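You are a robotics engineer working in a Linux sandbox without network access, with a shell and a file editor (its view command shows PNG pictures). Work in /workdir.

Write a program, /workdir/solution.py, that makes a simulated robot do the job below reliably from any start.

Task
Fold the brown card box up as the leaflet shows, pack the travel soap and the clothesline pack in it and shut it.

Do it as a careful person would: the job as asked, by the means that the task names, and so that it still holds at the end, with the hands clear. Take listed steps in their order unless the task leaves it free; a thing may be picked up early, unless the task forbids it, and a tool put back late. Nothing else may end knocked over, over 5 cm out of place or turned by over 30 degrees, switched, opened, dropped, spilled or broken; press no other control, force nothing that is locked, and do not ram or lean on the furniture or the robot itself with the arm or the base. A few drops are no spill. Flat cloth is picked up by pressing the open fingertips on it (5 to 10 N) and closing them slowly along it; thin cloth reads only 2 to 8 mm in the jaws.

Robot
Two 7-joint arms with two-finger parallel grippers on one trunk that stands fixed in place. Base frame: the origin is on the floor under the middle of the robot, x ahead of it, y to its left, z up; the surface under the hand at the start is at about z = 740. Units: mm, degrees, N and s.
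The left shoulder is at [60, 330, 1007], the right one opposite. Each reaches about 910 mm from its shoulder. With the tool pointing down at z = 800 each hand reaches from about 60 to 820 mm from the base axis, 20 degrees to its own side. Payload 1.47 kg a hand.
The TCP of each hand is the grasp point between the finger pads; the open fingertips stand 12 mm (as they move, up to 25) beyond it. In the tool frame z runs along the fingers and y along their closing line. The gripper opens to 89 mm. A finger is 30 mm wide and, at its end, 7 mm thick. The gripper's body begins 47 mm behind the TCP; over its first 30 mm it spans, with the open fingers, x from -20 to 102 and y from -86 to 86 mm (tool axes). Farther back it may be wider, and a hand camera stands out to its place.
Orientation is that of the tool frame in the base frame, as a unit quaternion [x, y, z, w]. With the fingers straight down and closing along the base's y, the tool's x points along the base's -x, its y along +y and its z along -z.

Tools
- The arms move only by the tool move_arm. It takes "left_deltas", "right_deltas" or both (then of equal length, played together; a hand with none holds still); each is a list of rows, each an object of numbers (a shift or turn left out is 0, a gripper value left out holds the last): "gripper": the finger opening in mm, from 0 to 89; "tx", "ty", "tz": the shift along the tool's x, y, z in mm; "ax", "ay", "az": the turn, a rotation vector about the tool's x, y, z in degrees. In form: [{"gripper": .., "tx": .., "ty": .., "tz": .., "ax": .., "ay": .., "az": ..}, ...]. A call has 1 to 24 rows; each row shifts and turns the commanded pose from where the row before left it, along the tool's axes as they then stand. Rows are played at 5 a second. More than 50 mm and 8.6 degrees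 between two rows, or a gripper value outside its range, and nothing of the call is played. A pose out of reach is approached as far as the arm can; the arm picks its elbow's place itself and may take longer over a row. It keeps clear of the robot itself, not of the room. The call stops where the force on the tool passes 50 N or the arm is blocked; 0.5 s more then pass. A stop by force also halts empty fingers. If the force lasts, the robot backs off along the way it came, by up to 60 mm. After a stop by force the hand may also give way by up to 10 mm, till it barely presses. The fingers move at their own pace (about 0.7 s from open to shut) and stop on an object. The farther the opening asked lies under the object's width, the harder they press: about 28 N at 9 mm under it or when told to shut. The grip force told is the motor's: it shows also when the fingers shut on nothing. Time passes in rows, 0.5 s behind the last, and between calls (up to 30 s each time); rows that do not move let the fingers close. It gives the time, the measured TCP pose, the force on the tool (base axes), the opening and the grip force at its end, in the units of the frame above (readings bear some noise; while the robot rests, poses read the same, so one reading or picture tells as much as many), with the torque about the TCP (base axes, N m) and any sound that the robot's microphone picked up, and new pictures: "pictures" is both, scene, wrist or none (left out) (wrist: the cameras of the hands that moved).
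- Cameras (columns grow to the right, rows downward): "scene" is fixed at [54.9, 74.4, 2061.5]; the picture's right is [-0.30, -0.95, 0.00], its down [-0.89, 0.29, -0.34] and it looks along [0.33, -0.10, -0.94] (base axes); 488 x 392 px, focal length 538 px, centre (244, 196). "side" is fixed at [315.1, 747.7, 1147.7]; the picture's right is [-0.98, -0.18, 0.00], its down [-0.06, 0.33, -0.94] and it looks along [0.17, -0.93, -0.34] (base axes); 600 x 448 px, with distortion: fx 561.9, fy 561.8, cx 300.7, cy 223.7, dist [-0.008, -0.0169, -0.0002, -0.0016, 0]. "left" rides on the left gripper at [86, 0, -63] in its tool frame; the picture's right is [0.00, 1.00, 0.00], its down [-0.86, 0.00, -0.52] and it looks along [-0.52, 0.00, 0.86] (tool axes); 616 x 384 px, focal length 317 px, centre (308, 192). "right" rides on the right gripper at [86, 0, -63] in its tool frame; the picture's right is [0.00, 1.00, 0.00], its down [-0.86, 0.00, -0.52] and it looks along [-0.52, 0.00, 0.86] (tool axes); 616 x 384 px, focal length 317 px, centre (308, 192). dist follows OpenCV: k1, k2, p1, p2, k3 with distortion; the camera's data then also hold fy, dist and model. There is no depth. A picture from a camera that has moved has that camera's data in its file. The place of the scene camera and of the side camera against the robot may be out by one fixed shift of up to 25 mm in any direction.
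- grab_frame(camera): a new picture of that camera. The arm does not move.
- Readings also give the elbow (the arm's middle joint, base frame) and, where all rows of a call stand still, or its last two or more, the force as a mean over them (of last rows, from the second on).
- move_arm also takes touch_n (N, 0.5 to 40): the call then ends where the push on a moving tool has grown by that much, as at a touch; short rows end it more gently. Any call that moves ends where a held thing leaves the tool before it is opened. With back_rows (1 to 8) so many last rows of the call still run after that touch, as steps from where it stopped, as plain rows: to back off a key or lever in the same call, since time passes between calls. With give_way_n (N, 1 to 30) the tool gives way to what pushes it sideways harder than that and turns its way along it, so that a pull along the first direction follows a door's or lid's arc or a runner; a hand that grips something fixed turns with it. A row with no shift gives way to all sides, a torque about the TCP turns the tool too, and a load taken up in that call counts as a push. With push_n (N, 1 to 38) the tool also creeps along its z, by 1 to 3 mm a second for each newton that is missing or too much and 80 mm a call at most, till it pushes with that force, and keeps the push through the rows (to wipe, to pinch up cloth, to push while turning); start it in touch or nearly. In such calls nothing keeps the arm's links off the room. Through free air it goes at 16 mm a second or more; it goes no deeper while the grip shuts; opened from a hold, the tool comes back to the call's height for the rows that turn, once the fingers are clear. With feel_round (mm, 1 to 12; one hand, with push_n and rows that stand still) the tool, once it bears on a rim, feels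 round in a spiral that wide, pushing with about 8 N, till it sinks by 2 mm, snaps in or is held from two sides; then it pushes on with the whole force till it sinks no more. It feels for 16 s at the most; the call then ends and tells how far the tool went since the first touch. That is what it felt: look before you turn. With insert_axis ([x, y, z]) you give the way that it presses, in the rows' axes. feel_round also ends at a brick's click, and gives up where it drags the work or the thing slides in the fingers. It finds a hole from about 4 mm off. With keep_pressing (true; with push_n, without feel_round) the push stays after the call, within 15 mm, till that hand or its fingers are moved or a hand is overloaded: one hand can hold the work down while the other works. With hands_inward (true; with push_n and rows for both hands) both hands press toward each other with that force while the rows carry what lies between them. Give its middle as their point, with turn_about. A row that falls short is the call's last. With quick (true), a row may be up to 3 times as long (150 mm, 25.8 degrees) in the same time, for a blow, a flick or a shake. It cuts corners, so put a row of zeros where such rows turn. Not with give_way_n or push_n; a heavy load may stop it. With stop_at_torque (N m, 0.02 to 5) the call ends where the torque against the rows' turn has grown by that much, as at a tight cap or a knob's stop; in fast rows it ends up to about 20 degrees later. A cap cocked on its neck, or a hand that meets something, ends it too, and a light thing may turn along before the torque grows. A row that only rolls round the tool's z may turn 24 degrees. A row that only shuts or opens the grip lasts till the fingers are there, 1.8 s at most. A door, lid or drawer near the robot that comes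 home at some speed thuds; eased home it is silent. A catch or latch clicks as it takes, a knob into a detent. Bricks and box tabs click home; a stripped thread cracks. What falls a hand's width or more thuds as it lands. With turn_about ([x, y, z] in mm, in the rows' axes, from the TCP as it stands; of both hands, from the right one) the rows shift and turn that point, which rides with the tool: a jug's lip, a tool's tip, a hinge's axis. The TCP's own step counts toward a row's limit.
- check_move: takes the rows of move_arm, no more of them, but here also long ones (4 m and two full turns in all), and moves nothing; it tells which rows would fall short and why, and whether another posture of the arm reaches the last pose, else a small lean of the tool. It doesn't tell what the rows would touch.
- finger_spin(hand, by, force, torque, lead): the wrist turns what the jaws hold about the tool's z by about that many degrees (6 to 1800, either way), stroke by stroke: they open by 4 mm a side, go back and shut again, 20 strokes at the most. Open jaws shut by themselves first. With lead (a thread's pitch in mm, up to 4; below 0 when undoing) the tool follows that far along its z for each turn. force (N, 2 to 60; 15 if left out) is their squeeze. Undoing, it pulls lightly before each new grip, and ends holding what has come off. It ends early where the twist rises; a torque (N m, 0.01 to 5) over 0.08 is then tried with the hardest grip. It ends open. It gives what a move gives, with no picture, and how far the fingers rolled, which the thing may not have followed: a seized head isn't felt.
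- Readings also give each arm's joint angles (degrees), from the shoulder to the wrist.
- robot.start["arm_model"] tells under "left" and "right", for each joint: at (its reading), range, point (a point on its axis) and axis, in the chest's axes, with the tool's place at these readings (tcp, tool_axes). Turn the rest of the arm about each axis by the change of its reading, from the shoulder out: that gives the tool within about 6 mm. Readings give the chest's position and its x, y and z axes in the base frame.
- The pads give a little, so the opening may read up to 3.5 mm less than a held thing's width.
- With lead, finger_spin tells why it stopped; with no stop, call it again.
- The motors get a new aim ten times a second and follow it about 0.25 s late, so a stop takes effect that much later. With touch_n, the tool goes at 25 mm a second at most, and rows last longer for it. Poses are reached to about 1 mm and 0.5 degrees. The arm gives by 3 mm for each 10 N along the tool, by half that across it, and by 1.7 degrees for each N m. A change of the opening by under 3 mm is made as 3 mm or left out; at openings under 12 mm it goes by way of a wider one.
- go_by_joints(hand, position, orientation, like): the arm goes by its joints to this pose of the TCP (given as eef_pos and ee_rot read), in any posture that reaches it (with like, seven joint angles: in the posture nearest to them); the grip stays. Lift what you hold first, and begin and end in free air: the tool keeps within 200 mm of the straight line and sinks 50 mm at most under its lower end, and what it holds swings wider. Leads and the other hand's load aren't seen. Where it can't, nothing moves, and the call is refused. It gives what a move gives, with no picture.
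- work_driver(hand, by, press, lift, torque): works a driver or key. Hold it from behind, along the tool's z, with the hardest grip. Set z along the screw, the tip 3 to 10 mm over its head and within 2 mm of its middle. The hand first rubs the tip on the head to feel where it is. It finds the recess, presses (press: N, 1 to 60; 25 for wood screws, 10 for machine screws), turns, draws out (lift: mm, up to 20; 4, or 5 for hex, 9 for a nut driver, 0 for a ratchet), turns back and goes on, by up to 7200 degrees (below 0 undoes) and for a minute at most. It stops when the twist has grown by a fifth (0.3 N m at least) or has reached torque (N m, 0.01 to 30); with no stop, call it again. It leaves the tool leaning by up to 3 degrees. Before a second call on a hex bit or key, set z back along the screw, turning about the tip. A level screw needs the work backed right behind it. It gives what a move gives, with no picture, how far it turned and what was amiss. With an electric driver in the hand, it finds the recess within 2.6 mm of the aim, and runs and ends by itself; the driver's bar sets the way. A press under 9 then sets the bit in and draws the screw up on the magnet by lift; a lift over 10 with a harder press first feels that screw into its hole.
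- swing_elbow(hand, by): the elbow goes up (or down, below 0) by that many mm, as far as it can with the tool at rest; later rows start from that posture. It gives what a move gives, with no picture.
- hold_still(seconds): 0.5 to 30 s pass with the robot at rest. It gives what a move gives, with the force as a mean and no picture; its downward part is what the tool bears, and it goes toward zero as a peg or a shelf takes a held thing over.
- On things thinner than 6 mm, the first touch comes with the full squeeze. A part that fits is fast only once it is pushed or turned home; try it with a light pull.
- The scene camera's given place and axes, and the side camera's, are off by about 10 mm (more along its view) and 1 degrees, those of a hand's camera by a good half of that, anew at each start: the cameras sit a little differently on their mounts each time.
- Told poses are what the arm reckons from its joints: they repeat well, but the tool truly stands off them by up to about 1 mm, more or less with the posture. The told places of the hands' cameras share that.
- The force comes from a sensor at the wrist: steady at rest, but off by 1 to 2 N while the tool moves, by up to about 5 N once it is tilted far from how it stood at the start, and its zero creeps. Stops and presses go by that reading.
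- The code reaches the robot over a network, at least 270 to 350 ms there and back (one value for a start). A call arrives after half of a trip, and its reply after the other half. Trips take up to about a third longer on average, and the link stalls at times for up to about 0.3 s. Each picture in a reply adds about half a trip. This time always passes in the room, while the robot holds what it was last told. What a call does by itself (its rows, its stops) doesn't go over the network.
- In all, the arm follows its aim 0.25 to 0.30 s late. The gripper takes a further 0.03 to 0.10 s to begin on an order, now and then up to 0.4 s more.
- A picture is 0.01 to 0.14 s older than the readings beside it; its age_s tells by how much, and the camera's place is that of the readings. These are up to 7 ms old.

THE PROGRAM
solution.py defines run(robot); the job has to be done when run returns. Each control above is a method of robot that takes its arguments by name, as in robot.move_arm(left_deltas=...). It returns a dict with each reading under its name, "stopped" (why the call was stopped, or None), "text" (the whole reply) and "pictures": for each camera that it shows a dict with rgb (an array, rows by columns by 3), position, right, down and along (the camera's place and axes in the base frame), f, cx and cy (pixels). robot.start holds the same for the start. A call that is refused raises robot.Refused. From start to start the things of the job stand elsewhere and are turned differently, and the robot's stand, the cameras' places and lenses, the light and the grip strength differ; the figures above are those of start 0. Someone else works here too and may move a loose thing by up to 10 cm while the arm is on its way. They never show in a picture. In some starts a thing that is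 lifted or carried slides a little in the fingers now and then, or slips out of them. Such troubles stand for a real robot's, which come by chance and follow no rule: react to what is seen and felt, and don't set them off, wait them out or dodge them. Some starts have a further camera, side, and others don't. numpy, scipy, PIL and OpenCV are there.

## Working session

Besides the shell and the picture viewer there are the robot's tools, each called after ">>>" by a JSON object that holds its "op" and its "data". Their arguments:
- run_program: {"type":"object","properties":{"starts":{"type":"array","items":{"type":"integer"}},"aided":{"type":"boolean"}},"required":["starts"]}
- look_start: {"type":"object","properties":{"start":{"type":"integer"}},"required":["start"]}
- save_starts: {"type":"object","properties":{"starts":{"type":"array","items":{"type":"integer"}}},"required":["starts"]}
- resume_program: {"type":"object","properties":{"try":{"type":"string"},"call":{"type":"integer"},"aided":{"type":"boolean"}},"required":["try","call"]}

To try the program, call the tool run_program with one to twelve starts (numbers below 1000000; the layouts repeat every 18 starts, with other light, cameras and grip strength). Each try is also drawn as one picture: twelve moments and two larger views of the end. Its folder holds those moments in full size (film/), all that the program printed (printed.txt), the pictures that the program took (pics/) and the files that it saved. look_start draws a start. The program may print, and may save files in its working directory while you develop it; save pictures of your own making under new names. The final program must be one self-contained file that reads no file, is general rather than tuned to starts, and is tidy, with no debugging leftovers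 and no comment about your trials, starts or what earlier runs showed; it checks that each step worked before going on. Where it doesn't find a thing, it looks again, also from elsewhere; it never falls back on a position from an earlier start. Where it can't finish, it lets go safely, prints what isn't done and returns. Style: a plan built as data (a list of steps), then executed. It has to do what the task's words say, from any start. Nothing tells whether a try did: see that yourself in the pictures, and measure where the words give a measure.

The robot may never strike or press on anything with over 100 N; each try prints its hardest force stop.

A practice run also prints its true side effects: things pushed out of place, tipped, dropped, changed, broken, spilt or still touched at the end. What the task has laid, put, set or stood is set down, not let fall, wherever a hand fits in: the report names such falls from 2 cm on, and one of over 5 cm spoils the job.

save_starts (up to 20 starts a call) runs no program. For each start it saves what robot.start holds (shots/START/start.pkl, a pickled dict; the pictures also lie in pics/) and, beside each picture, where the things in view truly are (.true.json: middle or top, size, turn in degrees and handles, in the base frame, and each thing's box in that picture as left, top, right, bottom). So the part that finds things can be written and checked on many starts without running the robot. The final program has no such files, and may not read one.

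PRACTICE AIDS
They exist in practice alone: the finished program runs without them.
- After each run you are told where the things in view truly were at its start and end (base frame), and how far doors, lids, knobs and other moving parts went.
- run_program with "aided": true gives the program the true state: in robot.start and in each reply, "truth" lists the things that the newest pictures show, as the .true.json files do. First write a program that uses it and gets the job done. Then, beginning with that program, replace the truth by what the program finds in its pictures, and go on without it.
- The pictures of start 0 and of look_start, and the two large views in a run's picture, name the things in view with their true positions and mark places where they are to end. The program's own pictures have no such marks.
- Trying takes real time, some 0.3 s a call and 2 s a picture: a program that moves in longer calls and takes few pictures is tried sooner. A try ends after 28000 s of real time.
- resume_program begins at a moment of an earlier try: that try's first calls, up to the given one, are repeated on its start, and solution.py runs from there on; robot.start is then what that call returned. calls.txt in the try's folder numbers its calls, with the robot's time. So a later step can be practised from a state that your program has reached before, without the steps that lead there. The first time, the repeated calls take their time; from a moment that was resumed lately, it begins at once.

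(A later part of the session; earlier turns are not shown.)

>>> {"op": "run_program", "data": {"starts": [21,24,25,30,32,35,36,64], "aided": true}}

```text
start 21: the program ran to its end; ended at 948 s after 414 calls; force stops 0; side effects: none; picture: runs/037_start21/film.png
truly, at the start (base frame, mm): brown card box middle [469.0, -192.0, 741.0], turned -180.0 degrees; travel soap middle [465.0, 90.0, 753.0], turned -90.0 degrees; brown card box inside top [469.0, -194.0, 743.0], turned -180.0 degrees; clothesline pack middle [555.0, 90.0, 753.0], turned -90.0 degrees; blue goods tray middle [510.0, 90.0, 746.0], turned -90.0 degrees; brown card box inner wall middle [468.0, -12.0, 741.0], turned to -0.0 degrees (shut 90.0, open 0.0); brown card box wall top middle [469.0, -44.0, 741.0], turned to -0.0 degrees (shut 90.0, open 0.0); brown card box front wall middle [469.0, -77.0, 741.0], turned to -0.0 degrees (shut 90.0, open 0.0); brown card box right front ear middle [358.0, -80.0, 741.0], turned to -0.0 degrees (shut 90.0, open 0.0); brown card box right back ear middle [359.0, -306.0, 741.0], turned to 0.0 degrees (shut 90.0, open 0.0); brown card box right side middle [359.0, -193.0, 741.0], turned to -0.0 degrees (shut 90.0, open 0.0); brown card box left front ear middle [579.0, -79.0, 741.0], turned to -0.0 degrees (shut 90.0, open 0.0); brown card box back wall middle [470.0, -308.0, 741.0], turned to -0.0 degrees (shut 90.0, open 0.0); brown card box right lid wing middle [371.0, -423.0, 741.0], turned to 0.0 degrees (shut 90.0, open 0.0); brown card box lid middle [470.0, -419.0, 741.0], turned to 0.0 degrees (shut 90.0, open 0.0); brown card box left back ear middle [580.0, -305.0, 741.0], turned to 0.0 degrees (shut 90.0, open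 0.0)
truly, at the end (base frame, mm): brown card box middle [482.0, -78.0, 741.0], turned 180.0 degrees; travel soap middle [480.0, -118.0, 751.0], turned 180.0 degrees; brown card box inside top [482.0, -79.0, 743.0], turned 180.0 degrees; clothesline pack middle [482.0, -52.0, 751.0], turned -180.0 degrees; brown card box wall top middle [482.0, 6.0, 800.0], turned to 79.2 degrees (shut 90.0, open 0.0); brown card box front wall middle [482.0, 9.0, 771.0], turned to 89.6 degrees (shut 90.0, open 0.0); brown card box inner wall middle [482.0, 2.0, 772.0], turned to 100.0 degrees (shut 90.0, open 0.0); blue goods tray middle [510.0, 90.0, 746.0], turned -90.0 degrees; brown card box lid flap middle [482.0, -3.0, 773.0], turned to 87.2 degrees (shut 90.0, open 0.0); brown card box left front ear middle [534.0, 5.0, 771.0], turned to 89.6 degrees (shut 90.0, open 0.0); brown card box right front ear middle [430.0, 6.0, 771.0], turned to 89.6 degrees (shut 90.0, open 0.0); brown card box lid middle [482.0, -85.0, 799.0], turned to 92.7 degrees (shut 90.0, open 0.0); brown card box left lid wing middle [557.0, -82.0, 776.0], turned to 93.6 degrees (shut 90.0, open 0.0); brown card box right lid wing middle [406.0, -81.0, 776.0], turned to 92.8 degrees (shut 90.0, open 0.0); brown card box left side middle [564.0, -78.0, 771.0], turned to 89.4 degrees (shut 90.0, open 0.0); brown card box right side middle [400.0, -77.0, 771.0], turned to 89.4 degrees (shut 90.0, open 0.0)
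truly, parts that move: brown card box inner wall turns from 90 (shut) to 0 (open) degrees: -0 at the start, -0 to 108.8 on the way, 100 at the end; brown card box wall top turns from 90 (shut) to 0 (open) degrees: -0 at the start, -0.1 to 96.8 on the way, 79.2 at the end; brown card box front wall turns from 90 (shut) to 0 (open) degrees: -0 at the start, -0 to 90.6 on the way, 89.6 at the end; brown card box right front ear turns from 90 (shut) to 0 (open) degrees: -0 at the start, -27 to 148.2 on the way, 89.6 at the end; brown card box right back ear turns from 90 (shut) to 0 (open) degrees: 0 at the start, -26.9 to 151.3 on the way, 89.4 at the end; brown card box right side turns from 90 (shut) to 0 (open) degrees: -0 at the start, -0 to 146 on the way, 89.4 at the end; brown card box left front ear turns from 90 (shut) to 0 (open) degrees: -0 at the start, -27.2 to 151 on the way, 89.6 at the end; brown card box back wall turns from 90 (shut) to 0 (open) degrees: -0 at the start, -0.1 to 90.4 on the way, 87.9 at the end
The box is folded, packed and shut.

start 24: the program ran to its end; ended at 970 s after 413 calls; force stops 0; side effects: none; picture: runs/037_start24/film.png
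truly, at the start (base frame, mm): brown card box middle [453.0, -130.0, 741.0], turned 145.0 degrees; travel soap middle [415.0, 179.0, 753.0], turned -92.0 degrees; brown card box inside top [452.0, -132.0, 743.0], turned 145.0 degrees; clothesline pack middle [505.0, 176.0, 753.0], turned -92.0 degrees; blue goods tray middle [460.0, 177.0, 746.0], turned -92.0 degrees; brown card box back wall middle [386.0, -225.0, 741.0], turned to -0.0 degrees (shut 90.0, open 0.0); brown card box right front ear middle [427.0, 25.0, 741.0], turned to -0.0 degrees (shut 90.0, open 0.0); brown card box left back ear middle [478.0, -286.0, 741.0], turned to 0.0 degrees (shut 90.0, open 0.0); brown card box right back ear middle [297.0, -159.0, 741.0], turned to 0.0 degrees (shut 90.0, open 0.0); brown card box lid middle [322.0, -315.0, 741.0], turned to 0.0 degrees (shut 90.0, open 0.0); brown card box left side middle [543.0, -194.0, 741.0], turned to -0.0 degrees (shut 90.0, open 0.0); brown card box inner wall middle [556.0, 17.0, 741.0], turned to -0.0 degrees (shut 90.0, open 0.0); brown card box right side middle [362.0, -67.0, 741.0], turned to -0.0 degrees (shut 90.0, open 0.0); brown card box wall top middle [538.0, -9.0, 741.0], turned to -0.0 degrees (shut 90.0, open 0.0); brown card box left lid wing middle [402.0, -376.0, 741.0], turned to 0.0 degrees (shut 90.0, open 0.0); brown card box front wall middle [519.0, -36.0, 741.0], turned to -0.0 degrees (shut 90.0, open 0.0)
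truly, at the end (base frame, mm): brown card box middle [450.0, -20.0, 741.0], turned 180.0 degrees; travel soap middle [451.0, -60.0, 751.0], turned -180.0 degrees; brown card box inside top [450.0, -21.0, 743.0], turned 180.0 degrees; clothesline pack middle [452.0, 7.0, 751.0], turned 180.0 degrees; brown card box wall top middle [450.0, 64.0, 800.0], turned to 85.4 degrees (shut 90.0, open 0.0); brown card box front wall middle [450.0, 67.0, 771.0], turned to 89.5 degrees (shut 90.0, open 0.0); blue goods tray middle [460.0, 177.0, 746.0], turned -92.0 degrees; brown card box lid flap middle [450.0, 56.0, 775.0], turned to 87.6 degrees (shut 90.0, open 0.0); brown card box inner wall middle [450.0, 60.0, 771.0], turned to 93.9 degrees (shut 90.0, open 0.0); brown card box right front ear middle [397.0, 64.0, 771.0], turned to 89.6 degrees (shut 90.0, open 0.0); brown card box left front ear middle [502.0, 64.0, 771.0], turned to 89.6 degrees (shut 90.0, open 0.0); brown card box lid middle [450.0, -27.0, 799.0], turned to 92.2 degrees (shut 90.0, open 0.0); brown card box left lid wing middle [525.0, -23.0, 777.0], turned to 93.3 degrees (shut 90.0, open 0.0); brown card box right lid wing middle [373.0, -23.0, 777.0], turned to 91.9 degrees (shut 90.0, open 0.0); brown card box right side middle [368.0, -19.0, 771.0], turned to 89.6 degrees (shut 90.0, open 0.0); brown card box left side middle [531.0, -20.0, 771.0], turned to 89.3 degrees (shut 90.0, open 0.0)
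truly, parts that move: brown card box back wall turns from 90 (shut) to 0 (open) degrees: -0 at the start, -0 to 90.4 on the way, 87.8 at the end; brown card box right front ear turns from 90 (shut) to 0 (open) degrees: -0 at the start, -27.4 to 149.8 on the way, 89.6 at the end; brown card box left back ear turns from 90 (shut) to 0 (open) degrees: 0 at the start, -25.9 to 149 on the way, 89.5 at the end; brown card box right back ear turns from 90 (shut) to 0 (open) degrees: 0 at the start, -27.3 to 149.8 on the way, 89.5 at the end; brown card box lid turns from 90 (shut) to 0 (open) degrees: 0 at the start, -2.3 to 92.2 on the way, 92.2 at the end; brown card box left side turns from 90 (shut) to 0 (open) degrees: -0 at the start, -0 to 145.6 on the way, 89.3 at the end; brown card box inner wall turns from 90 (shut) to 0 (open) degrees: -0 at the start, -0 to 101.6 on the way, 93.9 at the end; brown card box right side turns from 90 (shut) to 0 (open) degrees: -0 at the start, -0 to 146.1 on the way, 89.6 at the end
The box is folded, packed and shut.

start 25: the program ran to its end; ended at 914 s after 405 calls; force stops 0; side effects: none; picture: runs/037_start25/film.png
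truly, at the start (base frame, mm): brown card box middle [449.0, -111.0, 741.0], turned -161.0 degrees; travel soap middle [415.0, 240.0, 753.0], turned -90.0 degrees; brown card box inside top [450.0, -113.0, 743.0], turned -161.0 degrees; clothesline pack middle [505.0, 240.0, 753.0], turned -90.0 degrees; brown card box right side middle [345.0, -147.0, 741.0], turned to -0.0 degrees (shut 90.0, open 0.0); brown card box right front ear middle [308.0, -40.0, 741.0], turned to -0.0 degrees (shut 90.0, open 0.0); brown card box front wall middle [412.0, -1.0, 741.0], turned to -0.0 degrees (shut 90.0, open 0.0); brown card box right back ear middle [382.0, -253.0, 741.0], turned to 0.0 degrees (shut 90.0, open 0.0); brown card box wall top middle [401.0, 29.0, 741.0], turned to -0.0 degrees (shut 90.0, open 0.0); brown card box back wall middle [487.0, -220.0, 741.0], turned to -0.0 degrees (shut 90.0, open 0.0); brown card box inner wall middle [391.0, 59.0, 741.0], turned to -0.0 degrees (shut 90.0, open 0.0); brown card box left side middle [554.0, -75.0, 741.0], turned to -0.0 degrees (shut 90.0, open 0.0); brown card box left front ear middle [517.0, 31.0, 741.0], turned to -0.0 degrees (shut 90.0, open 0.0); blue goods tray middle [460.0, 240.0, 746.0], turned -90.0 degrees; brown card box left back ear middle [591.0, -182.0, 741.0], turned to 0.0 degrees (shut 90.0, open 0.0); brown card box right lid wing middle [430.0, -361.0, 741.0], turned to 0.0 degrees (shut 90.0, open 0.0)
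truly, at the end (base frame, mm): brown card box middle [448.0, -16.0, 741.0], turned -180.0 degrees; travel soap middle [450.0, -57.0, 751.0], turned -179.0 degrees; brown card box inside top [448.0, -18.0, 743.0], turned -180.0 degrees; clothesline pack middle [447.0, 9.0, 751.0], turned -179.0 degrees; brown card box wall top middle [447.0, 67.0, 800.0], turned to 77.3 degrees (shut 90.0, open 0.0); brown card box front wall middle [447.0, 70.0, 771.0], turned to 89.7 degrees (shut 90.0, open 0.0); brown card box lid flap middle [447.0, 59.0, 775.0], turned to 87.7 degrees (shut 90.0, open 0.0); brown card box inner wall middle [447.0, 63.0, 772.0], turned to 101.8 degrees (shut 90.0, open 0.0); brown card box right front ear middle [395.0, 67.0, 771.0], turned to 89.6 degrees (shut 90.0, open 0.0); brown card box left front ear middle [500.0, 67.0, 771.0], turned to 89.6 degrees (shut 90.0, open 0.0); blue goods tray middle [460.0, 240.0, 746.0], turned -90.0 degrees; brown card box lid middle [448.0, -24.0, 800.0], turned to 92.1 degrees (shut 90.0, open 0.0); brown card box left lid wing middle [523.0, -20.0, 777.0], turned to 93.2 degrees (shut 90.0, open 0.0); brown card box right lid wing middle [372.0, -20.0, 777.0], turned to 92.3 degrees (shut 90.0, open 0.0); brown card box right side middle [366.0, -17.0, 771.0], turned to 89.3 degrees (shut 90.0, open 0.0); brown card box left side middle [530.0, -16.0, 771.0], turned to 89.3 degrees (shut 90.0, open 0.0)
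truly, parts that move: brown card box right side turns from 90 (shut) to 0 (open) degrees: -0 at the start, -0 to 146.5 on the way, 89.3 at the end; brown card box right front ear turns from 90 (shut) to 0 (open) degrees: -0 at the start, -27.9 to 150.1 on the way, 89.6 at the end; brown card box front wall turns from 90 (shut) to 0 (open) degrees: -0 at the start, -0 to 90.6 on the way, 89.7 at the end; brown card box right back ear turns from 90 (shut) to 0 (open) degrees: 0 at the start, -27.9 to 148.7 on the way, 89.4 at the end; brown card box wall top turns from 90 (shut) to 0 (open) degrees: -0 at the start, -0.1 to 98 on the way, 77.3 at the end; brown card box back wall turns from 90 (shut) to 0 (open) degrees: -0 at the start, -0.1 to 90.4 on the way, 87.8 at the end; brown card box inner wall turns from 90 (shut) to 0 (open) degrees: -0 at the start, -0 to 110 on the way, 101.8 at the end; brown card box left side turns from 90 (shut) to 0 (open) degrees: -0 at the start, -0 to 146.3 on the way, 89.3 at the end
The box is folded, packed and shut.

start 30: the program ran to its end; ended at 1018 s after 439 calls; force stops 0; side effects: none; picture: runs/037_start30/film.png
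truly, at the start (base frame, mm): brown card box middle [445.0, -139.0, 741.0], turned 158.0 degrees; travel soap middle [460.0, 155.0, 753.0], turned -94.0 degrees; brown card box inside top [445.0, -141.0, 743.0], turned 158.0 degrees; clothesline pack middle [550.0, 149.0, 753.0], turned -94.0 degrees; brown card box back wall middle [401.0, -246.0, 741.0], turned to -0.0 degrees (shut 90.0, open 0.0); brown card box right side middle [343.0, -97.0, 741.0], turned to -0.0 degrees (shut 90.0, open 0.0); brown card box left side middle [548.0, -181.0, 741.0], turned to -0.0 degrees (shut 90.0, open 0.0); brown card box front wall middle [489.0, -32.0, 741.0], turned to -0.0 degrees (shut 90.0, open 0.0); brown card box right back ear middle [300.0, -201.0, 741.0], turned to 0.0 degrees (shut 90.0, open 0.0); brown card box left back ear middle [505.0, -285.0, 741.0], turned to 0.0 degrees (shut 90.0, open 0.0); brown card box wall top middle [502.0, -2.0, 741.0], turned to 0.0 degrees (shut 90.0, open 0.0); brown card box right front ear middle [386.0, 7.0, 741.0], turned to -0.0 degrees (shut 90.0, open 0.0); blue goods tray middle [505.0, 152.0, 746.0], turned -94.0 degrees; brown card box left front ear middle [590.0, -77.0, 741.0], turned to -0.0 degrees (shut 90.0, open 0.0); brown card box inner wall middle [514.0, 28.0, 741.0], turned to 0.0 degrees (shut 90.0, open 0.0); brown card box lid middle [360.0, -348.0, 741.0], turned to -0.0 degrees (shut 90.0, open 0.0)
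truly, at the end (base frame, mm): brown card box middle [485.0, -20.0, 741.0], turned 180.0 degrees; travel soap middle [486.0, -59.0, 751.0], turned 1.0 degrees; brown card box inside top [485.0, -22.0, 743.0], turned 180.0 degrees; clothesline pack middle [485.0, 6.0, 751.0], turned -180.0 degrees; brown card box wall top middle [485.0, 63.0, 800.0], turned to 80.6 degrees (shut 90.0, open 0.0); brown card box front wall middle [485.0, 67.0, 771.0], turned to 89.6 degrees (shut 90.0, open 0.0); brown card box lid flap middle [485.0, 56.0, 775.0], turned to 89.6 degrees (shut 90.0, open 0.0); brown card box inner wall middle [485.0, 59.0, 772.0], turned to 98.6 degrees (shut 90.0, open 0.0); blue goods tray middle [506.0, 154.0, 746.0], turned -94.0 degrees; brown card box left front ear middle [538.0, 63.0, 771.0], turned to 89.6 degrees (shut 90.0, open 0.0); brown card box right front ear middle [433.0, 63.0, 771.0], turned to 89.6 degrees (shut 90.0, open 0.0); brown card box lid middle [485.0, -26.0, 800.0], turned to 90.5 degrees (shut 90.0, open 0.0); brown card box left lid wing middle [561.0, -22.0, 777.0], turned to 92.9 degrees (shut 90.0, open 0.0); brown card box right lid wing middle [409.0, -22.0, 777.0], turned to 92.4 degrees (shut 90.0, open 0.0); brown card box left side middle [567.0, -20.0, 771.0], turned to 89.2 degrees (shut 90.0, open 0.0); brown card box right side middle [404.0, -20.0, 771.0], turned to 89.6 degrees (shut 90.0, open 0.0)
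truly, parts that move: brown card box back wall turns from 90 (shut) to 0 (open) degrees: -0 at the start, -0.1 to 90.4 on the way, 89.5 at the end; brown card box right side turns from 90 (shut) to 0 (open) degrees: -0 at the start, -0 to 146.6 on the way, 89.6 at the end; brown card box left side turns from 90 (shut) to 0 (open) degrees: -0 at the start, -0 to 144.3 on the way, 89.2 at the end; brown card box front wall turns from 90 (shut) to 0 (open) degrees: -0 at the start, -0 to 90.5 on the way, 89.6 at the end; brown card box right back ear turns from 90 (shut) to 0 (open) degrees: 0 at the start, -27.9 to 149.6 on the way, 89.6 at the end; brown card box left back ear turns from 90 (shut) to 0 (open) degrees: 0 at the start, -22.2 to 149.9 on the way, 89.6 at the end; brown card box wall top turns from 90 (shut) to 0 (open) degrees: 0 at the start, -0.1 to 98 on the way, 80.6 at the end; brown card box right front ear turns from 90 (shut) to 0 (open) degrees: -0 at the start, -27.9 to 147.8 on the way, 89.6 at the end
roll the front wall over the ears and press its tabs home: the right arm fell short: out of reach
pack the travel soap: the left hand met something on its way down
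The box is folded, packed and shut.

start 32: the program ran to its end; ended at 846 s after 349 calls; force stops 0; side effects: none; picture: runs/037_start32/film.png
truly, at the start (base frame, mm): brown card box middle [523.0, -153.0, 741.0], turned 172.0 degrees; travel soap middle [465.0, 140.0, 753.0], turned -90.0 degrees; brown card box inside top [523.0, -155.0, 743.0], turned 172.0 degrees; clothesline pack middle [555.0, 140.0, 753.0], turned -90.0 degrees; blue goods tray middle [510.0, 140.0, 746.0], turned -90.0 degrees; brown card box inner wall middle [548.0, 25.0, 741.0], turned to -0.0 degrees (shut 90.0, open 0.0); brown card box right side middle [414.0, -138.0, 741.0], turned to -0.0 degrees (shut 90.0, open 0.0); brown card box right front ear middle [430.0, -26.0, 741.0], turned to -0.0 degrees (shut 90.0, open 0.0); brown card box right back ear middle [398.0, -249.0, 741.0], turned to 0.0 degrees (shut 90.0, open 0.0); brown card box wall top middle [544.0, -6.0, 741.0], turned to -0.0 degrees (shut 90.0, open 0.0); brown card box front wall middle [539.0, -38.0, 741.0], turned to -0.0 degrees (shut 90.0, open 0.0); brown card box back wall middle [507.0, -268.0, 741.0], turned to -0.0 degrees (shut 90.0, open 0.0); brown card box right lid wing middle [393.0, -367.0, 741.0], turned to 0.0 degrees (shut 90.0, open 0.0); brown card box left front ear middle [648.0, -57.0, 741.0], turned to -0.0 degrees (shut 90.0, open 0.0); brown card box lid middle [492.0, -377.0, 741.0], turned to 0.0 degrees (shut 90.0, open 0.0); brown card box left side middle [633.0, -169.0, 741.0], turned to -0.0 degrees (shut 90.0, open 0.0)
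truly, at the end (base frame, mm): brown card box middle [484.0, -32.0, 741.0], turned -180.0 degrees; travel soap middle [465.0, 140.0, 753.0], turned -90.0 degrees; brown card box inside top [484.0, -33.0, 743.0], turned -180.0 degrees; clothesline pack middle [555.0, 140.0, 753.0], turned -90.0 degrees; brown card box inner wall middle [484.0, 64.0, 799.0], turned to 59.2 degrees (shut 90.0, open 0.0); brown card box wall top middle [483.0, 93.0, 788.0], turned to 57.0 degrees (shut 90.0, open 0.0); brown card box left front ear middle [537.0, 54.0, 772.0], turned to 84.5 degrees (shut 90.0, open 0.0); brown card box front wall middle [483.0, 74.0, 763.0], turned to 47.9 degrees (shut 90.0, open 0.0); brown card box right front ear middle [430.0, 53.0, 772.0], turned to 86.2 degrees (shut 90.0, open 0.0); brown card box left side middle [567.0, -31.0, 771.0], turned to 87.0 degrees (shut 90.0, open 0.0); brown card box right side middle [401.0, -32.0, 771.0], turned to 88.0 degrees (shut 90.0, open 0.0); blue goods tray middle [510.0, 140.0, 746.0], turned -90.0 degrees; brown card box lid flap middle [485.0, -350.0, 773.0], turned to 62.0 degrees (shut 90.0, open 0.0); brown card box left back ear middle [538.0, -116.0, 772.0], turned to 87.4 degrees (shut 90.0, open 0.0); brown card box right back ear middle [431.0, -116.0, 772.0], turned to 88.5 degrees (shut 90.0, open 0.0); brown card box right lid wing middle [409.0, -261.0, 771.0], turned to 93.3 degrees (shut 90.0, open 0.0)
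truly, parts that move: brown card box inner wall turns from 90 (shut) to 0 (open) degrees: -0 at the start, -0 to 110.3 on the way, 59.2 at the end; brown card box right side turns from 90 (shut) to 0 (open) degrees: -0 at the start, -0 to 146.4 on the way, 88 at the end; brown card box right front ear turns from 90 (shut) to 0 (open) degrees: -0 at the start, -27.9 to 147.5 on the way, 86.2 at the end; brown card box right back ear turns from 90 (shut) to 0 (open) degrees: 0 at the start, -27.9 to 151.9 on the way, 88.5 at the end; brown card box wall top turns from 90 (shut) to 0 (open) degrees: -0 at the start, -0.1 to 98.1 on the way, 57 at the end; brown card box front wall turns from 90 (shut) to 0 (open) degrees: -0 at the start, -0 to 90.5 on the way, 47.9 at the end; brown card box back wall turns from 90 (shut) to 0 (open) degrees: -0 at the start, -0.2 to 26.6 on the way, 3.6 at the end; brown card box right lid wing turns from 90 (shut) to 0 (open) degrees: 0 at the start, 0 to 158.1 on the way, 93.3 at the end
raise the back wall and the lid: the left hand met something on its way down
raise the back wall and the lid: the left hand met something on its way down
raise the back wall and the lid: the left hand met something on its way down
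raise the back wall and the lid: the left hand met something on its way down
Not done: raise the back wall and the lid; pack the travel soap; pack the clothesline pack; see that the travel soap still lies in the box; shut the lid

start 35: the program ran to its end; ended at 945 s after 403 calls; force stops 0; side effects: none; picture: runs/037_start35/film.png
truly, at the start (base frame, mm): brown card box middle [383.0, -143.0, 741.0], turned 175.0 degrees; travel soap middle [365.0, 190.0, 753.0], turned -90.0 degrees; brown card box inside top [383.0, -145.0, 743.0], turned 175.0 degrees; clothesline pack middle [455.0, 190.0, 753.0], turned -90.0 degrees; blue goods tray middle [410.0, 190.0, 746.0], turned -90.0 degrees; brown card box inner wall middle [398.0, 36.0, 741.0], turned to -0.0 degrees (shut 90.0, open 0.0); brown card box wall top middle [395.0, 5.0, 741.0], turned to -0.0 degrees (shut 90.0, open 0.0); brown card box front wall middle [392.0, -28.0, 741.0], turned to -0.0 degrees (shut 90.0, open 0.0); brown card box left front ear middle [502.0, -40.0, 741.0], turned to -0.0 degrees (shut 90.0, open 0.0); brown card box right front ear middle [282.0, -22.0, 741.0], turned to -0.0 degrees (shut 90.0, open 0.0); brown card box right side middle [272.0, -134.0, 741.0], turned to -0.0 degrees (shut 90.0, open 0.0); brown card box back wall middle [373.0, -258.0, 741.0], turned to -0.0 degrees (shut 90.0, open 0.0); brown card box left side middle [493.0, -152.0, 741.0], turned to -0.0 degrees (shut 90.0, open 0.0); brown card box right back ear middle [263.0, -246.0, 741.0], turned to 0.0 degrees (shut 90.0, open 0.0); brown card box left back ear middle [483.0, -265.0, 741.0], turned to 0.0 degrees (shut 90.0, open 0.0)
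truly, at the end (base frame, mm): brown card box middle [448.0, -19.0, 741.0], turned 179.0 degrees; travel soap middle [448.0, -61.0, 751.0], turned 179.0 degrees; brown card box inside top [448.0, -20.0, 743.0], turned 179.0 degrees; clothesline pack middle [449.0, 5.0, 751.0], turned 179.0 degrees; brown card box wall top middle [449.0, 65.0, 800.0], turned to 80.1 degrees (shut 90.0, open 0.0); brown card box front wall middle [449.0, 68.0, 771.0], turned to 89.6 degrees (shut 90.0, open 0.0); brown card box lid flap middle [449.0, 58.0, 776.0], turned to 90.4 degrees (shut 90.0, open 0.0); brown card box inner wall middle [449.0, 61.0, 772.0], turned to 99.1 degrees (shut 90.0, open 0.0); blue goods tray middle [410.0, 190.0, 746.0], turned -90.0 degrees; brown card box left front ear middle [501.0, 64.0, 771.0], turned to 89.6 degrees (shut 90.0, open 0.0); brown card box right front ear middle [396.0, 65.0, 771.0], turned to 89.6 degrees (shut 90.0, open 0.0); brown card box lid middle [448.0, -24.0, 800.0], turned to 89.7 degrees (shut 90.0, open 0.0); brown card box left lid wing middle [523.0, -21.0, 777.0], turned to 93.5 degrees (shut 90.0, open 0.0); brown card box right lid wing middle [372.0, -19.0, 777.0], turned to 92.9 degrees (shut 90.0, open 0.0); brown card box left side middle [530.0, -20.0, 771.0], turned to 89.2 degrees (shut 90.0, open 0.0); brown card box right side middle [366.0, -18.0, 771.0], turned to 89.2 degrees (shut 90.0, open 0.0)
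truly, parts that move: brown card box inner wall turns from 90 (shut) to 0 (open) degrees: -0 at the start, -0 to 109.2 on the way, 99.1 at the end; brown card box wall top turns from 90 (shut) to 0 (open) degrees: -0 at the start, -0 to 97.9 on the way, 80.1 at the end; brown card box front wall turns from 90 (shut) to 0 (open) degrees: -0 at the start, -0 to 90.5 on the way, 89.6 at the end; brown card box left front ear turns from 90 (shut) to 0 (open) degrees: -0 at the start, -26.6 to 150.1 on the way, 89.6 at the end; brown card box right front ear turns from 90 (shut) to 0 (open) degrees: -0 at the start, -26.2 to 149.2 on the way, 89.6 at the end; brown card box right side turns from 90 (shut) to 0 (open) degrees: -0 at the start, -0 to 145.7 on the way, 89.2 at the end; brown card box back wall turns from 90 (shut) to 0 (open) degrees: -0 at the start, -0 to 90.4 on the way, 90 at the end; brown card box left side turns from 90 (shut) to 0 (open) degrees: -0 at the start, -0 to 145.8 on the way, 89.2 at the end
The box is folded, packed and shut.

start 36: the program ran to its end; ended at 845 s after 364 calls; force stops 0; side effects: none; picture: runs/037_start36/film.png
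truly, at the start (base frame, mm): brown card box middle [532.0, -72.0, 741.0], turned 149.0 degrees; travel soap middle [462.0, 233.0, 753.0], turned -93.0 degrees; brown card box inside top [531.0, -74.0, 743.0], turned 149.0 degrees; clothesline pack middle [552.0, 228.0, 753.0], turned -93.0 degrees; brown card box back wall middle [472.0, -171.0, 741.0], turned to -0.0 degrees (shut 90.0, open 0.0); brown card box right back ear middle [379.0, -111.0, 741.0], turned to 0.0 degrees (shut 90.0, open 0.0); brown card box lid middle [414.0, -266.0, 741.0], turned to 0.0 degrees (shut 90.0, open 0.0); brown card box right lid wing middle [327.0, -217.0, 741.0], turned to 0.0 degrees (shut 90.0, open 0.0); brown card box right side middle [437.0, -15.0, 741.0], turned to -0.0 degrees (shut 90.0, open 0.0); blue goods tray middle [507.0, 231.0, 746.0], turned -93.0 degrees; brown card box left back ear middle [568.0, -226.0, 741.0], turned to 0.0 degrees (shut 90.0, open 0.0); brown card box left lid wing middle [498.0, -321.0, 741.0], turned to 0.0 degrees (shut 90.0, open 0.0); brown card box left side middle [626.0, -130.0, 741.0], turned to -0.0 degrees (shut 90.0, open 0.0); brown card box right front ear middle [495.0, 81.0, 741.0], turned to -0.0 degrees (shut 90.0, open 0.0); brown card box lid flap middle [359.0, -356.0, 741.0], turned to 0.0 degrees (shut 90.0, open 0.0); brown card box front wall middle [592.0, 27.0, 741.0], turned to -0.0 degrees (shut 90.0, open 0.0)
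truly, at the end (base frame, mm): brown card box middle [485.0, -22.0, 741.0], turned -180.0 degrees; travel soap middle [462.0, 233.0, 753.0], turned -93.0 degrees; brown card box inside top [485.0, -24.0, 743.0], turned -180.0 degrees; clothesline pack middle [552.0, 228.0, 753.0], turned -93.0 degrees; brown card box inner wall middle [484.0, 74.0, 798.0], turned to 63.8 degrees (shut 90.0, open 0.0); brown card box wall top middle [484.0, 103.0, 788.0], turned to 53.7 degrees (shut 90.0, open 0.0); brown card box right front ear middle [431.0, 63.0, 772.0], turned to 85.1 degrees (shut 90.0, open 0.0); brown card box left front ear middle [538.0, 64.0, 772.0], turned to 85.2 degrees (shut 90.0, open 0.0); brown card box front wall middle [484.0, 84.0, 763.0], turned to 47.7 degrees (shut 90.0, open 0.0); brown card box right side middle [402.0, -23.0, 771.0], turned to 87.7 degrees (shut 90.0, open 0.0); brown card box left side middle [567.0, -22.0, 771.0], turned to 87.7 degrees (shut 90.0, open 0.0); brown card box lid flap middle [487.0, -341.0, 773.0], turned to 60.7 degrees (shut 90.0, open 0.0); brown card box right back ear middle [432.0, -106.0, 772.0], turned to 88.8 degrees (shut 90.0, open 0.0); brown card box left back ear middle [539.0, -107.0, 772.0], turned to 87.2 degrees (shut 90.0, open 0.0); blue goods tray middle [507.0, 231.0, 746.0], turned -93.0 degrees; brown card box right lid wing middle [410.0, -251.0, 771.0], turned to 91.9 degrees (shut 90.0, open 0.0)
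truly, parts that move: brown card box back wall turns from 90 (shut) to 0 (open) degrees: -0 at the start, -0.1 to 26.4 on the way, 3.8 at the end; brown card box right back ear turns from 90 (shut) to 0 (open) degrees: 0 at the start, -23 to 152.7 on the way, 88.8 at the end; brown card box lid turns from 90 (shut) to 0 (open) degrees: 0 at the start, -2.3 to 6 on the way, -1.3 at the end; brown card box right lid wing turns from 90 (shut) to 0 (open) degrees: 0 at the start, 0 to 155.6 on the way, 91.9 at the end; brown card box right side turns from 90 (shut) to 0 (open) degrees: -0 at the start, -0 to 144.6 on the way, 87.7 at the end; brown card box left back ear turns from 90 (shut) to 0 (open) degrees: 0 at the start, -26 to 148.3 on the way, 87.2 at the end; brown card box left lid wing turns from 90 (shut) to 0 (open) degrees: 0 at the start, 0 to 158.9 on the way, 93.8 at the end; brown card box left side turns from 90 (shut) to 0 (open) degrees: -0 at the start, -0 to 145.7 on the way, 87.7 at the end
fold the right back ear in: the right side stands at 81 degrees
raise the back wall and the lid: the left hand met something on its way down
raise the back wall and the lid: the left hand met something on its way down
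raise the back wall and the lid: the left hand met something on its way down
raise the back wall and the lid: the left hand met something on its way down
Not done: raise the back wall and the lid; pack the travel soap; pack the clothesline pack; see that the travel soap still lies in the box; shut the lid

start 64: the program ran to its end; ended at 1012 s after 436 calls; force stops 1, the hardest at 50 N; side effects: none; picture: runs/037_start64/film.png
truly, at the start (base frame, mm): brown card box middle [384.0, -176.0, 741.0], turned 159.0 degrees; travel soap middle [365.0, 140.0, 753.0], turned -90.0 degrees; brown card box inside top [384.0, -178.0, 743.0], turned 159.0 degrees; clothesline pack middle [455.0, 140.0, 753.0], turned -90.0 degrees; brown card box left back ear middle [447.0, -321.0, 741.0], turned to 0.0 degrees (shut 90.0, open 0.0); blue goods tray middle [410.0, 140.0, 746.0], turned -90.0 degrees; brown card box back wall middle [343.0, -284.0, 741.0], turned to -0.0 degrees (shut 90.0, open 0.0); brown card box left lid wing middle [395.0, -427.0, 741.0], turned to 0.0 degrees (shut 90.0, open 0.0); brown card box left side middle [488.0, -216.0, 741.0], turned to -0.0 degrees (shut 90.0, open 0.0); brown card box inner wall middle [449.0, -8.0, 741.0], turned to -0.0 degrees (shut 90.0, open 0.0); brown card box lid middle [303.0, -387.0, 741.0], turned to 0.0 degrees (shut 90.0, open 0.0); brown card box wall top middle [438.0, -38.0, 741.0], turned to -0.0 degrees (shut 90.0, open 0.0); brown card box front wall middle [426.0, -68.0, 741.0], turned to -0.0 degrees (shut 90.0, open 0.0); brown card box right back ear middle [241.0, -242.0, 741.0], turned to 0.0 degrees (shut 90.0, open 0.0); brown card box right front ear middle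 [322.0, -31.0, 741.0], turned to -0.0 degrees (shut 90.0, open 0.0); brown card box right lid wing middle [209.0, -355.0, 741.0], turned to 0.0 degrees (shut 90.0, open 0.0)
truly, at the end (base frame, mm): brown card box middle [442.0, -31.0, 741.0], turned 180.0 degrees; travel soap middle [445.0, -71.0, 751.0], turned -180.0 degrees; brown card box inside top [442.0, -33.0, 743.0], turned 180.0 degrees; clothesline pack middle [444.0, -6.0, 751.0], turned 180.0 degrees; brown card box wall top middle [443.0, 52.0, 800.0], turned to 78.9 degrees (shut 90.0, open 0.0); brown card box front wall middle [443.0, 56.0, 771.0], turned to 89.6 degrees (shut 90.0, open 0.0); brown card box lid flap middle [442.0, 44.0, 775.0], turned to 87.7 degrees (shut 90.0, open 0.0); brown card box inner wall middle [443.0, 49.0, 772.0], turned to 100.2 degrees (shut 90.0, open 0.0); blue goods tray middle [410.0, 140.0, 746.0], turned -90.0 degrees; brown card box left front ear middle [495.0, 52.0, 771.0], turned to 89.6 degrees (shut 90.0, open 0.0); brown card box right front ear middle [390.0, 53.0, 771.0], turned to 89.6 degrees (shut 90.0, open 0.0); brown card box lid middle [442.0, -38.0, 800.0], turned to 92.1 degrees (shut 90.0, open 0.0); brown card box left lid wing middle [517.0, -35.0, 777.0], turned to 93.7 degrees (shut 90.0, open 0.0); brown card box right lid wing middle [366.0, -34.0, 777.0], turned to 92.5 degrees (shut 90.0, open 0.0); brown card box left side middle [524.0, -32.0, 771.0], turned to 89.3 degrees (shut 90.0, open 0.0); brown card box right side middle [360.0, -30.0, 771.0], turned to 89.3 degrees (shut 90.0, open 0.0)
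truly, parts that move: brown card box left back ear turns from 90 (shut) to 0 (open) degrees: 0 at the start, -27.9 to 148.2 on the way, 89.4 at the end; brown card box back wall turns from 90 (shut) to 0 (open) degrees: -0 at the start, -0 to 90.4 on the way, 87.8 at the end; brown card box left lid wing turns from 90 (shut) to 0 (open) degrees: 0 at the start, 0 to 159.1 on the way, 93.7 at the end; brown card box left side turns from 90 (shut) to 0 (open) degrees: -0 at the start, -0 to 146.6 on the way, 89.3 at the end; brown card box inner wall turns from 90 (shut) to 0 (open) degrees: -0 at the start, -0 to 109.1 on the way, 100.2 at the end; brown card box lid turns from 90 (shut) to 0 (open) degrees: 0 at the start, -2.4 to 92.1 on the way, 92.1 at the end; brown card box wall top turns from 90 (shut) to 0 (open) degrees: -0 at the start, -0.1 to 97.9 on the way, 78.9 at the end; brown card box front wall turns from 90 (shut) to 0 (open) degrees: -0 at the start, -0 to 90.5 on the way, 89.6 at the end
slide the card into reach of both hands: the arms fell short: stopped in row 9 (right hand): the force on the tool passed its limit at 50 N (the readings are from after the stop); the commanded pose is now the measured one
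The box is folded, packed and shut.
```

```bash
cd /workdir; grep -n "click" runs/037_*/log.txt | cut -c1-80 | tr '\n' ';'; echo; for r in 32 36; do grep "^##" runs/037_start$r/log.txt | tail -9 | sed -E 's/ r[bf]=[0-9]+| l[bf]=[0-9]+//g' | cut -c1-170; done; for r in 32 36; do awk '/## fold the back wall/,0' runs/037_start$r/trace.txt | grep -E "^[0-9]+ " | awk '/F=[1-8][0-9] T/ && !/F=8[89] T/{print prev; print; exit} {prev=$0}' | cut -c1-230; done
```

```text
runs/037_start24/log.txt:29:   >> 190 heard: click, click;runs/037_start30/log.txt:32:   >> 213 heard: click, click;runs/037_start35/log.txt:30:   >> 212 heard: click, click;
## fold the right front ear in | call 136 t 347 | R=86 L=87 rf=-13 box 494,-175,179
## roll the front wall over the ears and press its tabs home | call 149 t 383 | R=88 L=87 box 494,-175,179
## fold the back wall up | call 200 t 487 | R=90 L=89 rb~89 lb~87 F=90 T=70 I=106 box 496,-174,179
## hold the lid down with the left hand | call 226 t 576 | R=90 L=88 F=90 T=70 I=109 B=3 D=-2 box 482,-29,-180
## fold the lid's right wing | call 238 t 599 | R=90 L=88 rf~90 lf~90 F=90 T=70 I=109 B=3 box 482,-30,-180 tilt 3
## fold the lid's left wing | call 262 t 650 | R=89 L=88 rf~90 lf~90 F=90 T=70 I=106 B=3 rw=93 box 482,-30,-180 tilt 3
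## fold the lid's flap | call 285 t 702 | R=88 L=87 F~90 T~70 I=63 B=3 rw=93 lw=93 box 482,-30,-180 tilt 3
## raise the back wall and the lid | call 307 t 748 | R=88 L=87 F~90 T~70 I=63 B=3 rw=93 lw=93 fl=62 box 482,-30,-180 tilt 3
## end | call 349 real 1122 | R=88 L=87 F=48 T=57 I=59 B~4 rw=93 lw~93 fl=62 box 484,-32,-180
## fold the right front ear in | call 153 t 374 | R=86 L=86 rf=-10 box 488,-150,179
## roll the front wall over the ears and press its tabs home | call 166 t 408 | R=84 L=86 box 488,-150,179
## fold the back wall up | call 218 t 510 | R=88 L=89 lb~87 F=90 T=70 I=108 box 489,-151,179
## hold the lid down with the left hand | call 244 t 587 | R=88 L=89 F=90 T=70 I=109 B=3 D=-2 box 484,-20,-180
## fold the lid's right wing | call 256 t 611 | R=88 L=89 rf~90 lf~90 F=90 T=70 I=108 B=3 box 484,-21,-180 tilt 3
## fold the lid's left wing | call 279 t 660 | R=88 L=88 rf~90 lf~90 F=90 T=70 I=106 B=3 rw=92 box 484,-21,-180 tilt 3
## fold the lid's flap | call 302 t 709 | R=87 L=88 F~90 T~70 I=64 B=3 rw=92 lw=94 box 484,-21,-180 tilt 3
## raise the back wall and the lid | call 322 t 750 | R=87 L=88 F~90 T~70 I=64 B=3 rw=92 lw=94 fl=61 box 484,-21,-180 tilt 3
## end | call 364 real 1114 | R=88 L=88 F=48 T=54 I=64 B~4 rw=92 lw~94 fl=61 box 485,-22,-180
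311 move  l [ 33.4 172.6 200.2] d[-0.  -0.1 -0.2] F[ 0.2 -0.3  0.1] w0.0 q4=94 q7=121  R=88 L=87 rb=88 lb=87 rf=86 lf=87 F~90 T~70 I=63 B=3 rw=93 lw=93 fl=62 box 482,-29,-180
312 move  l [ -0.1 -30.5 200.4] d[ 0.1  0.5 -0.4] F[ 0.3  0.3 -0.8] w88.9 q4=104 q7=124  R=88 L=87 rb=88 lb=87 rf=86 lf=87 F=52 T=52 I=63 B~3 rw~93 lw=93 fl=62 box 482,-29,-180
326 move  l [ 28.6 178.2 199.7] d[-0.3  0.1  0.3] F[-0.1  0.3 -0.3] w0.0 q4=94 q7=120  R=87 L=88 rb=89 lb=87 rf=87 lf=87 F~90 T~70 I=64 B=3 rw=92 lw=94 fl=61 box 484,-21,-180
327 move  l [  0.5 -30.6 198.8] d[-0.5  0.6  1.2] F[-0.5  0.3 -0.3] w88.7 q4=106 q7=122  R=87 L=88 rb=89 lb=87 rf=87 lf=87 F=52 T=50 I=64 B~3 rw=92 lw=94 fl=61 box 484,-21,-180
```

```bash
cd /workdir && wc -l dev/*.py
```

```text
    30 dev/box.py
    76 dev/harness.py
   368 dev/job.py
    28 dev/layouts.py
    68 dev/lib0.py
   103 dev/model.py
   316 dev/motion.py
   277 dev/moves.py
    13 dev/rect.py
    11 dev/shots.py
   763 dev/sol_030.py
     3 dev/sub.py
   245 dev/vision.py
    22 dev/vision_truth.py
    78 dev/vt.py
  2401 total
```

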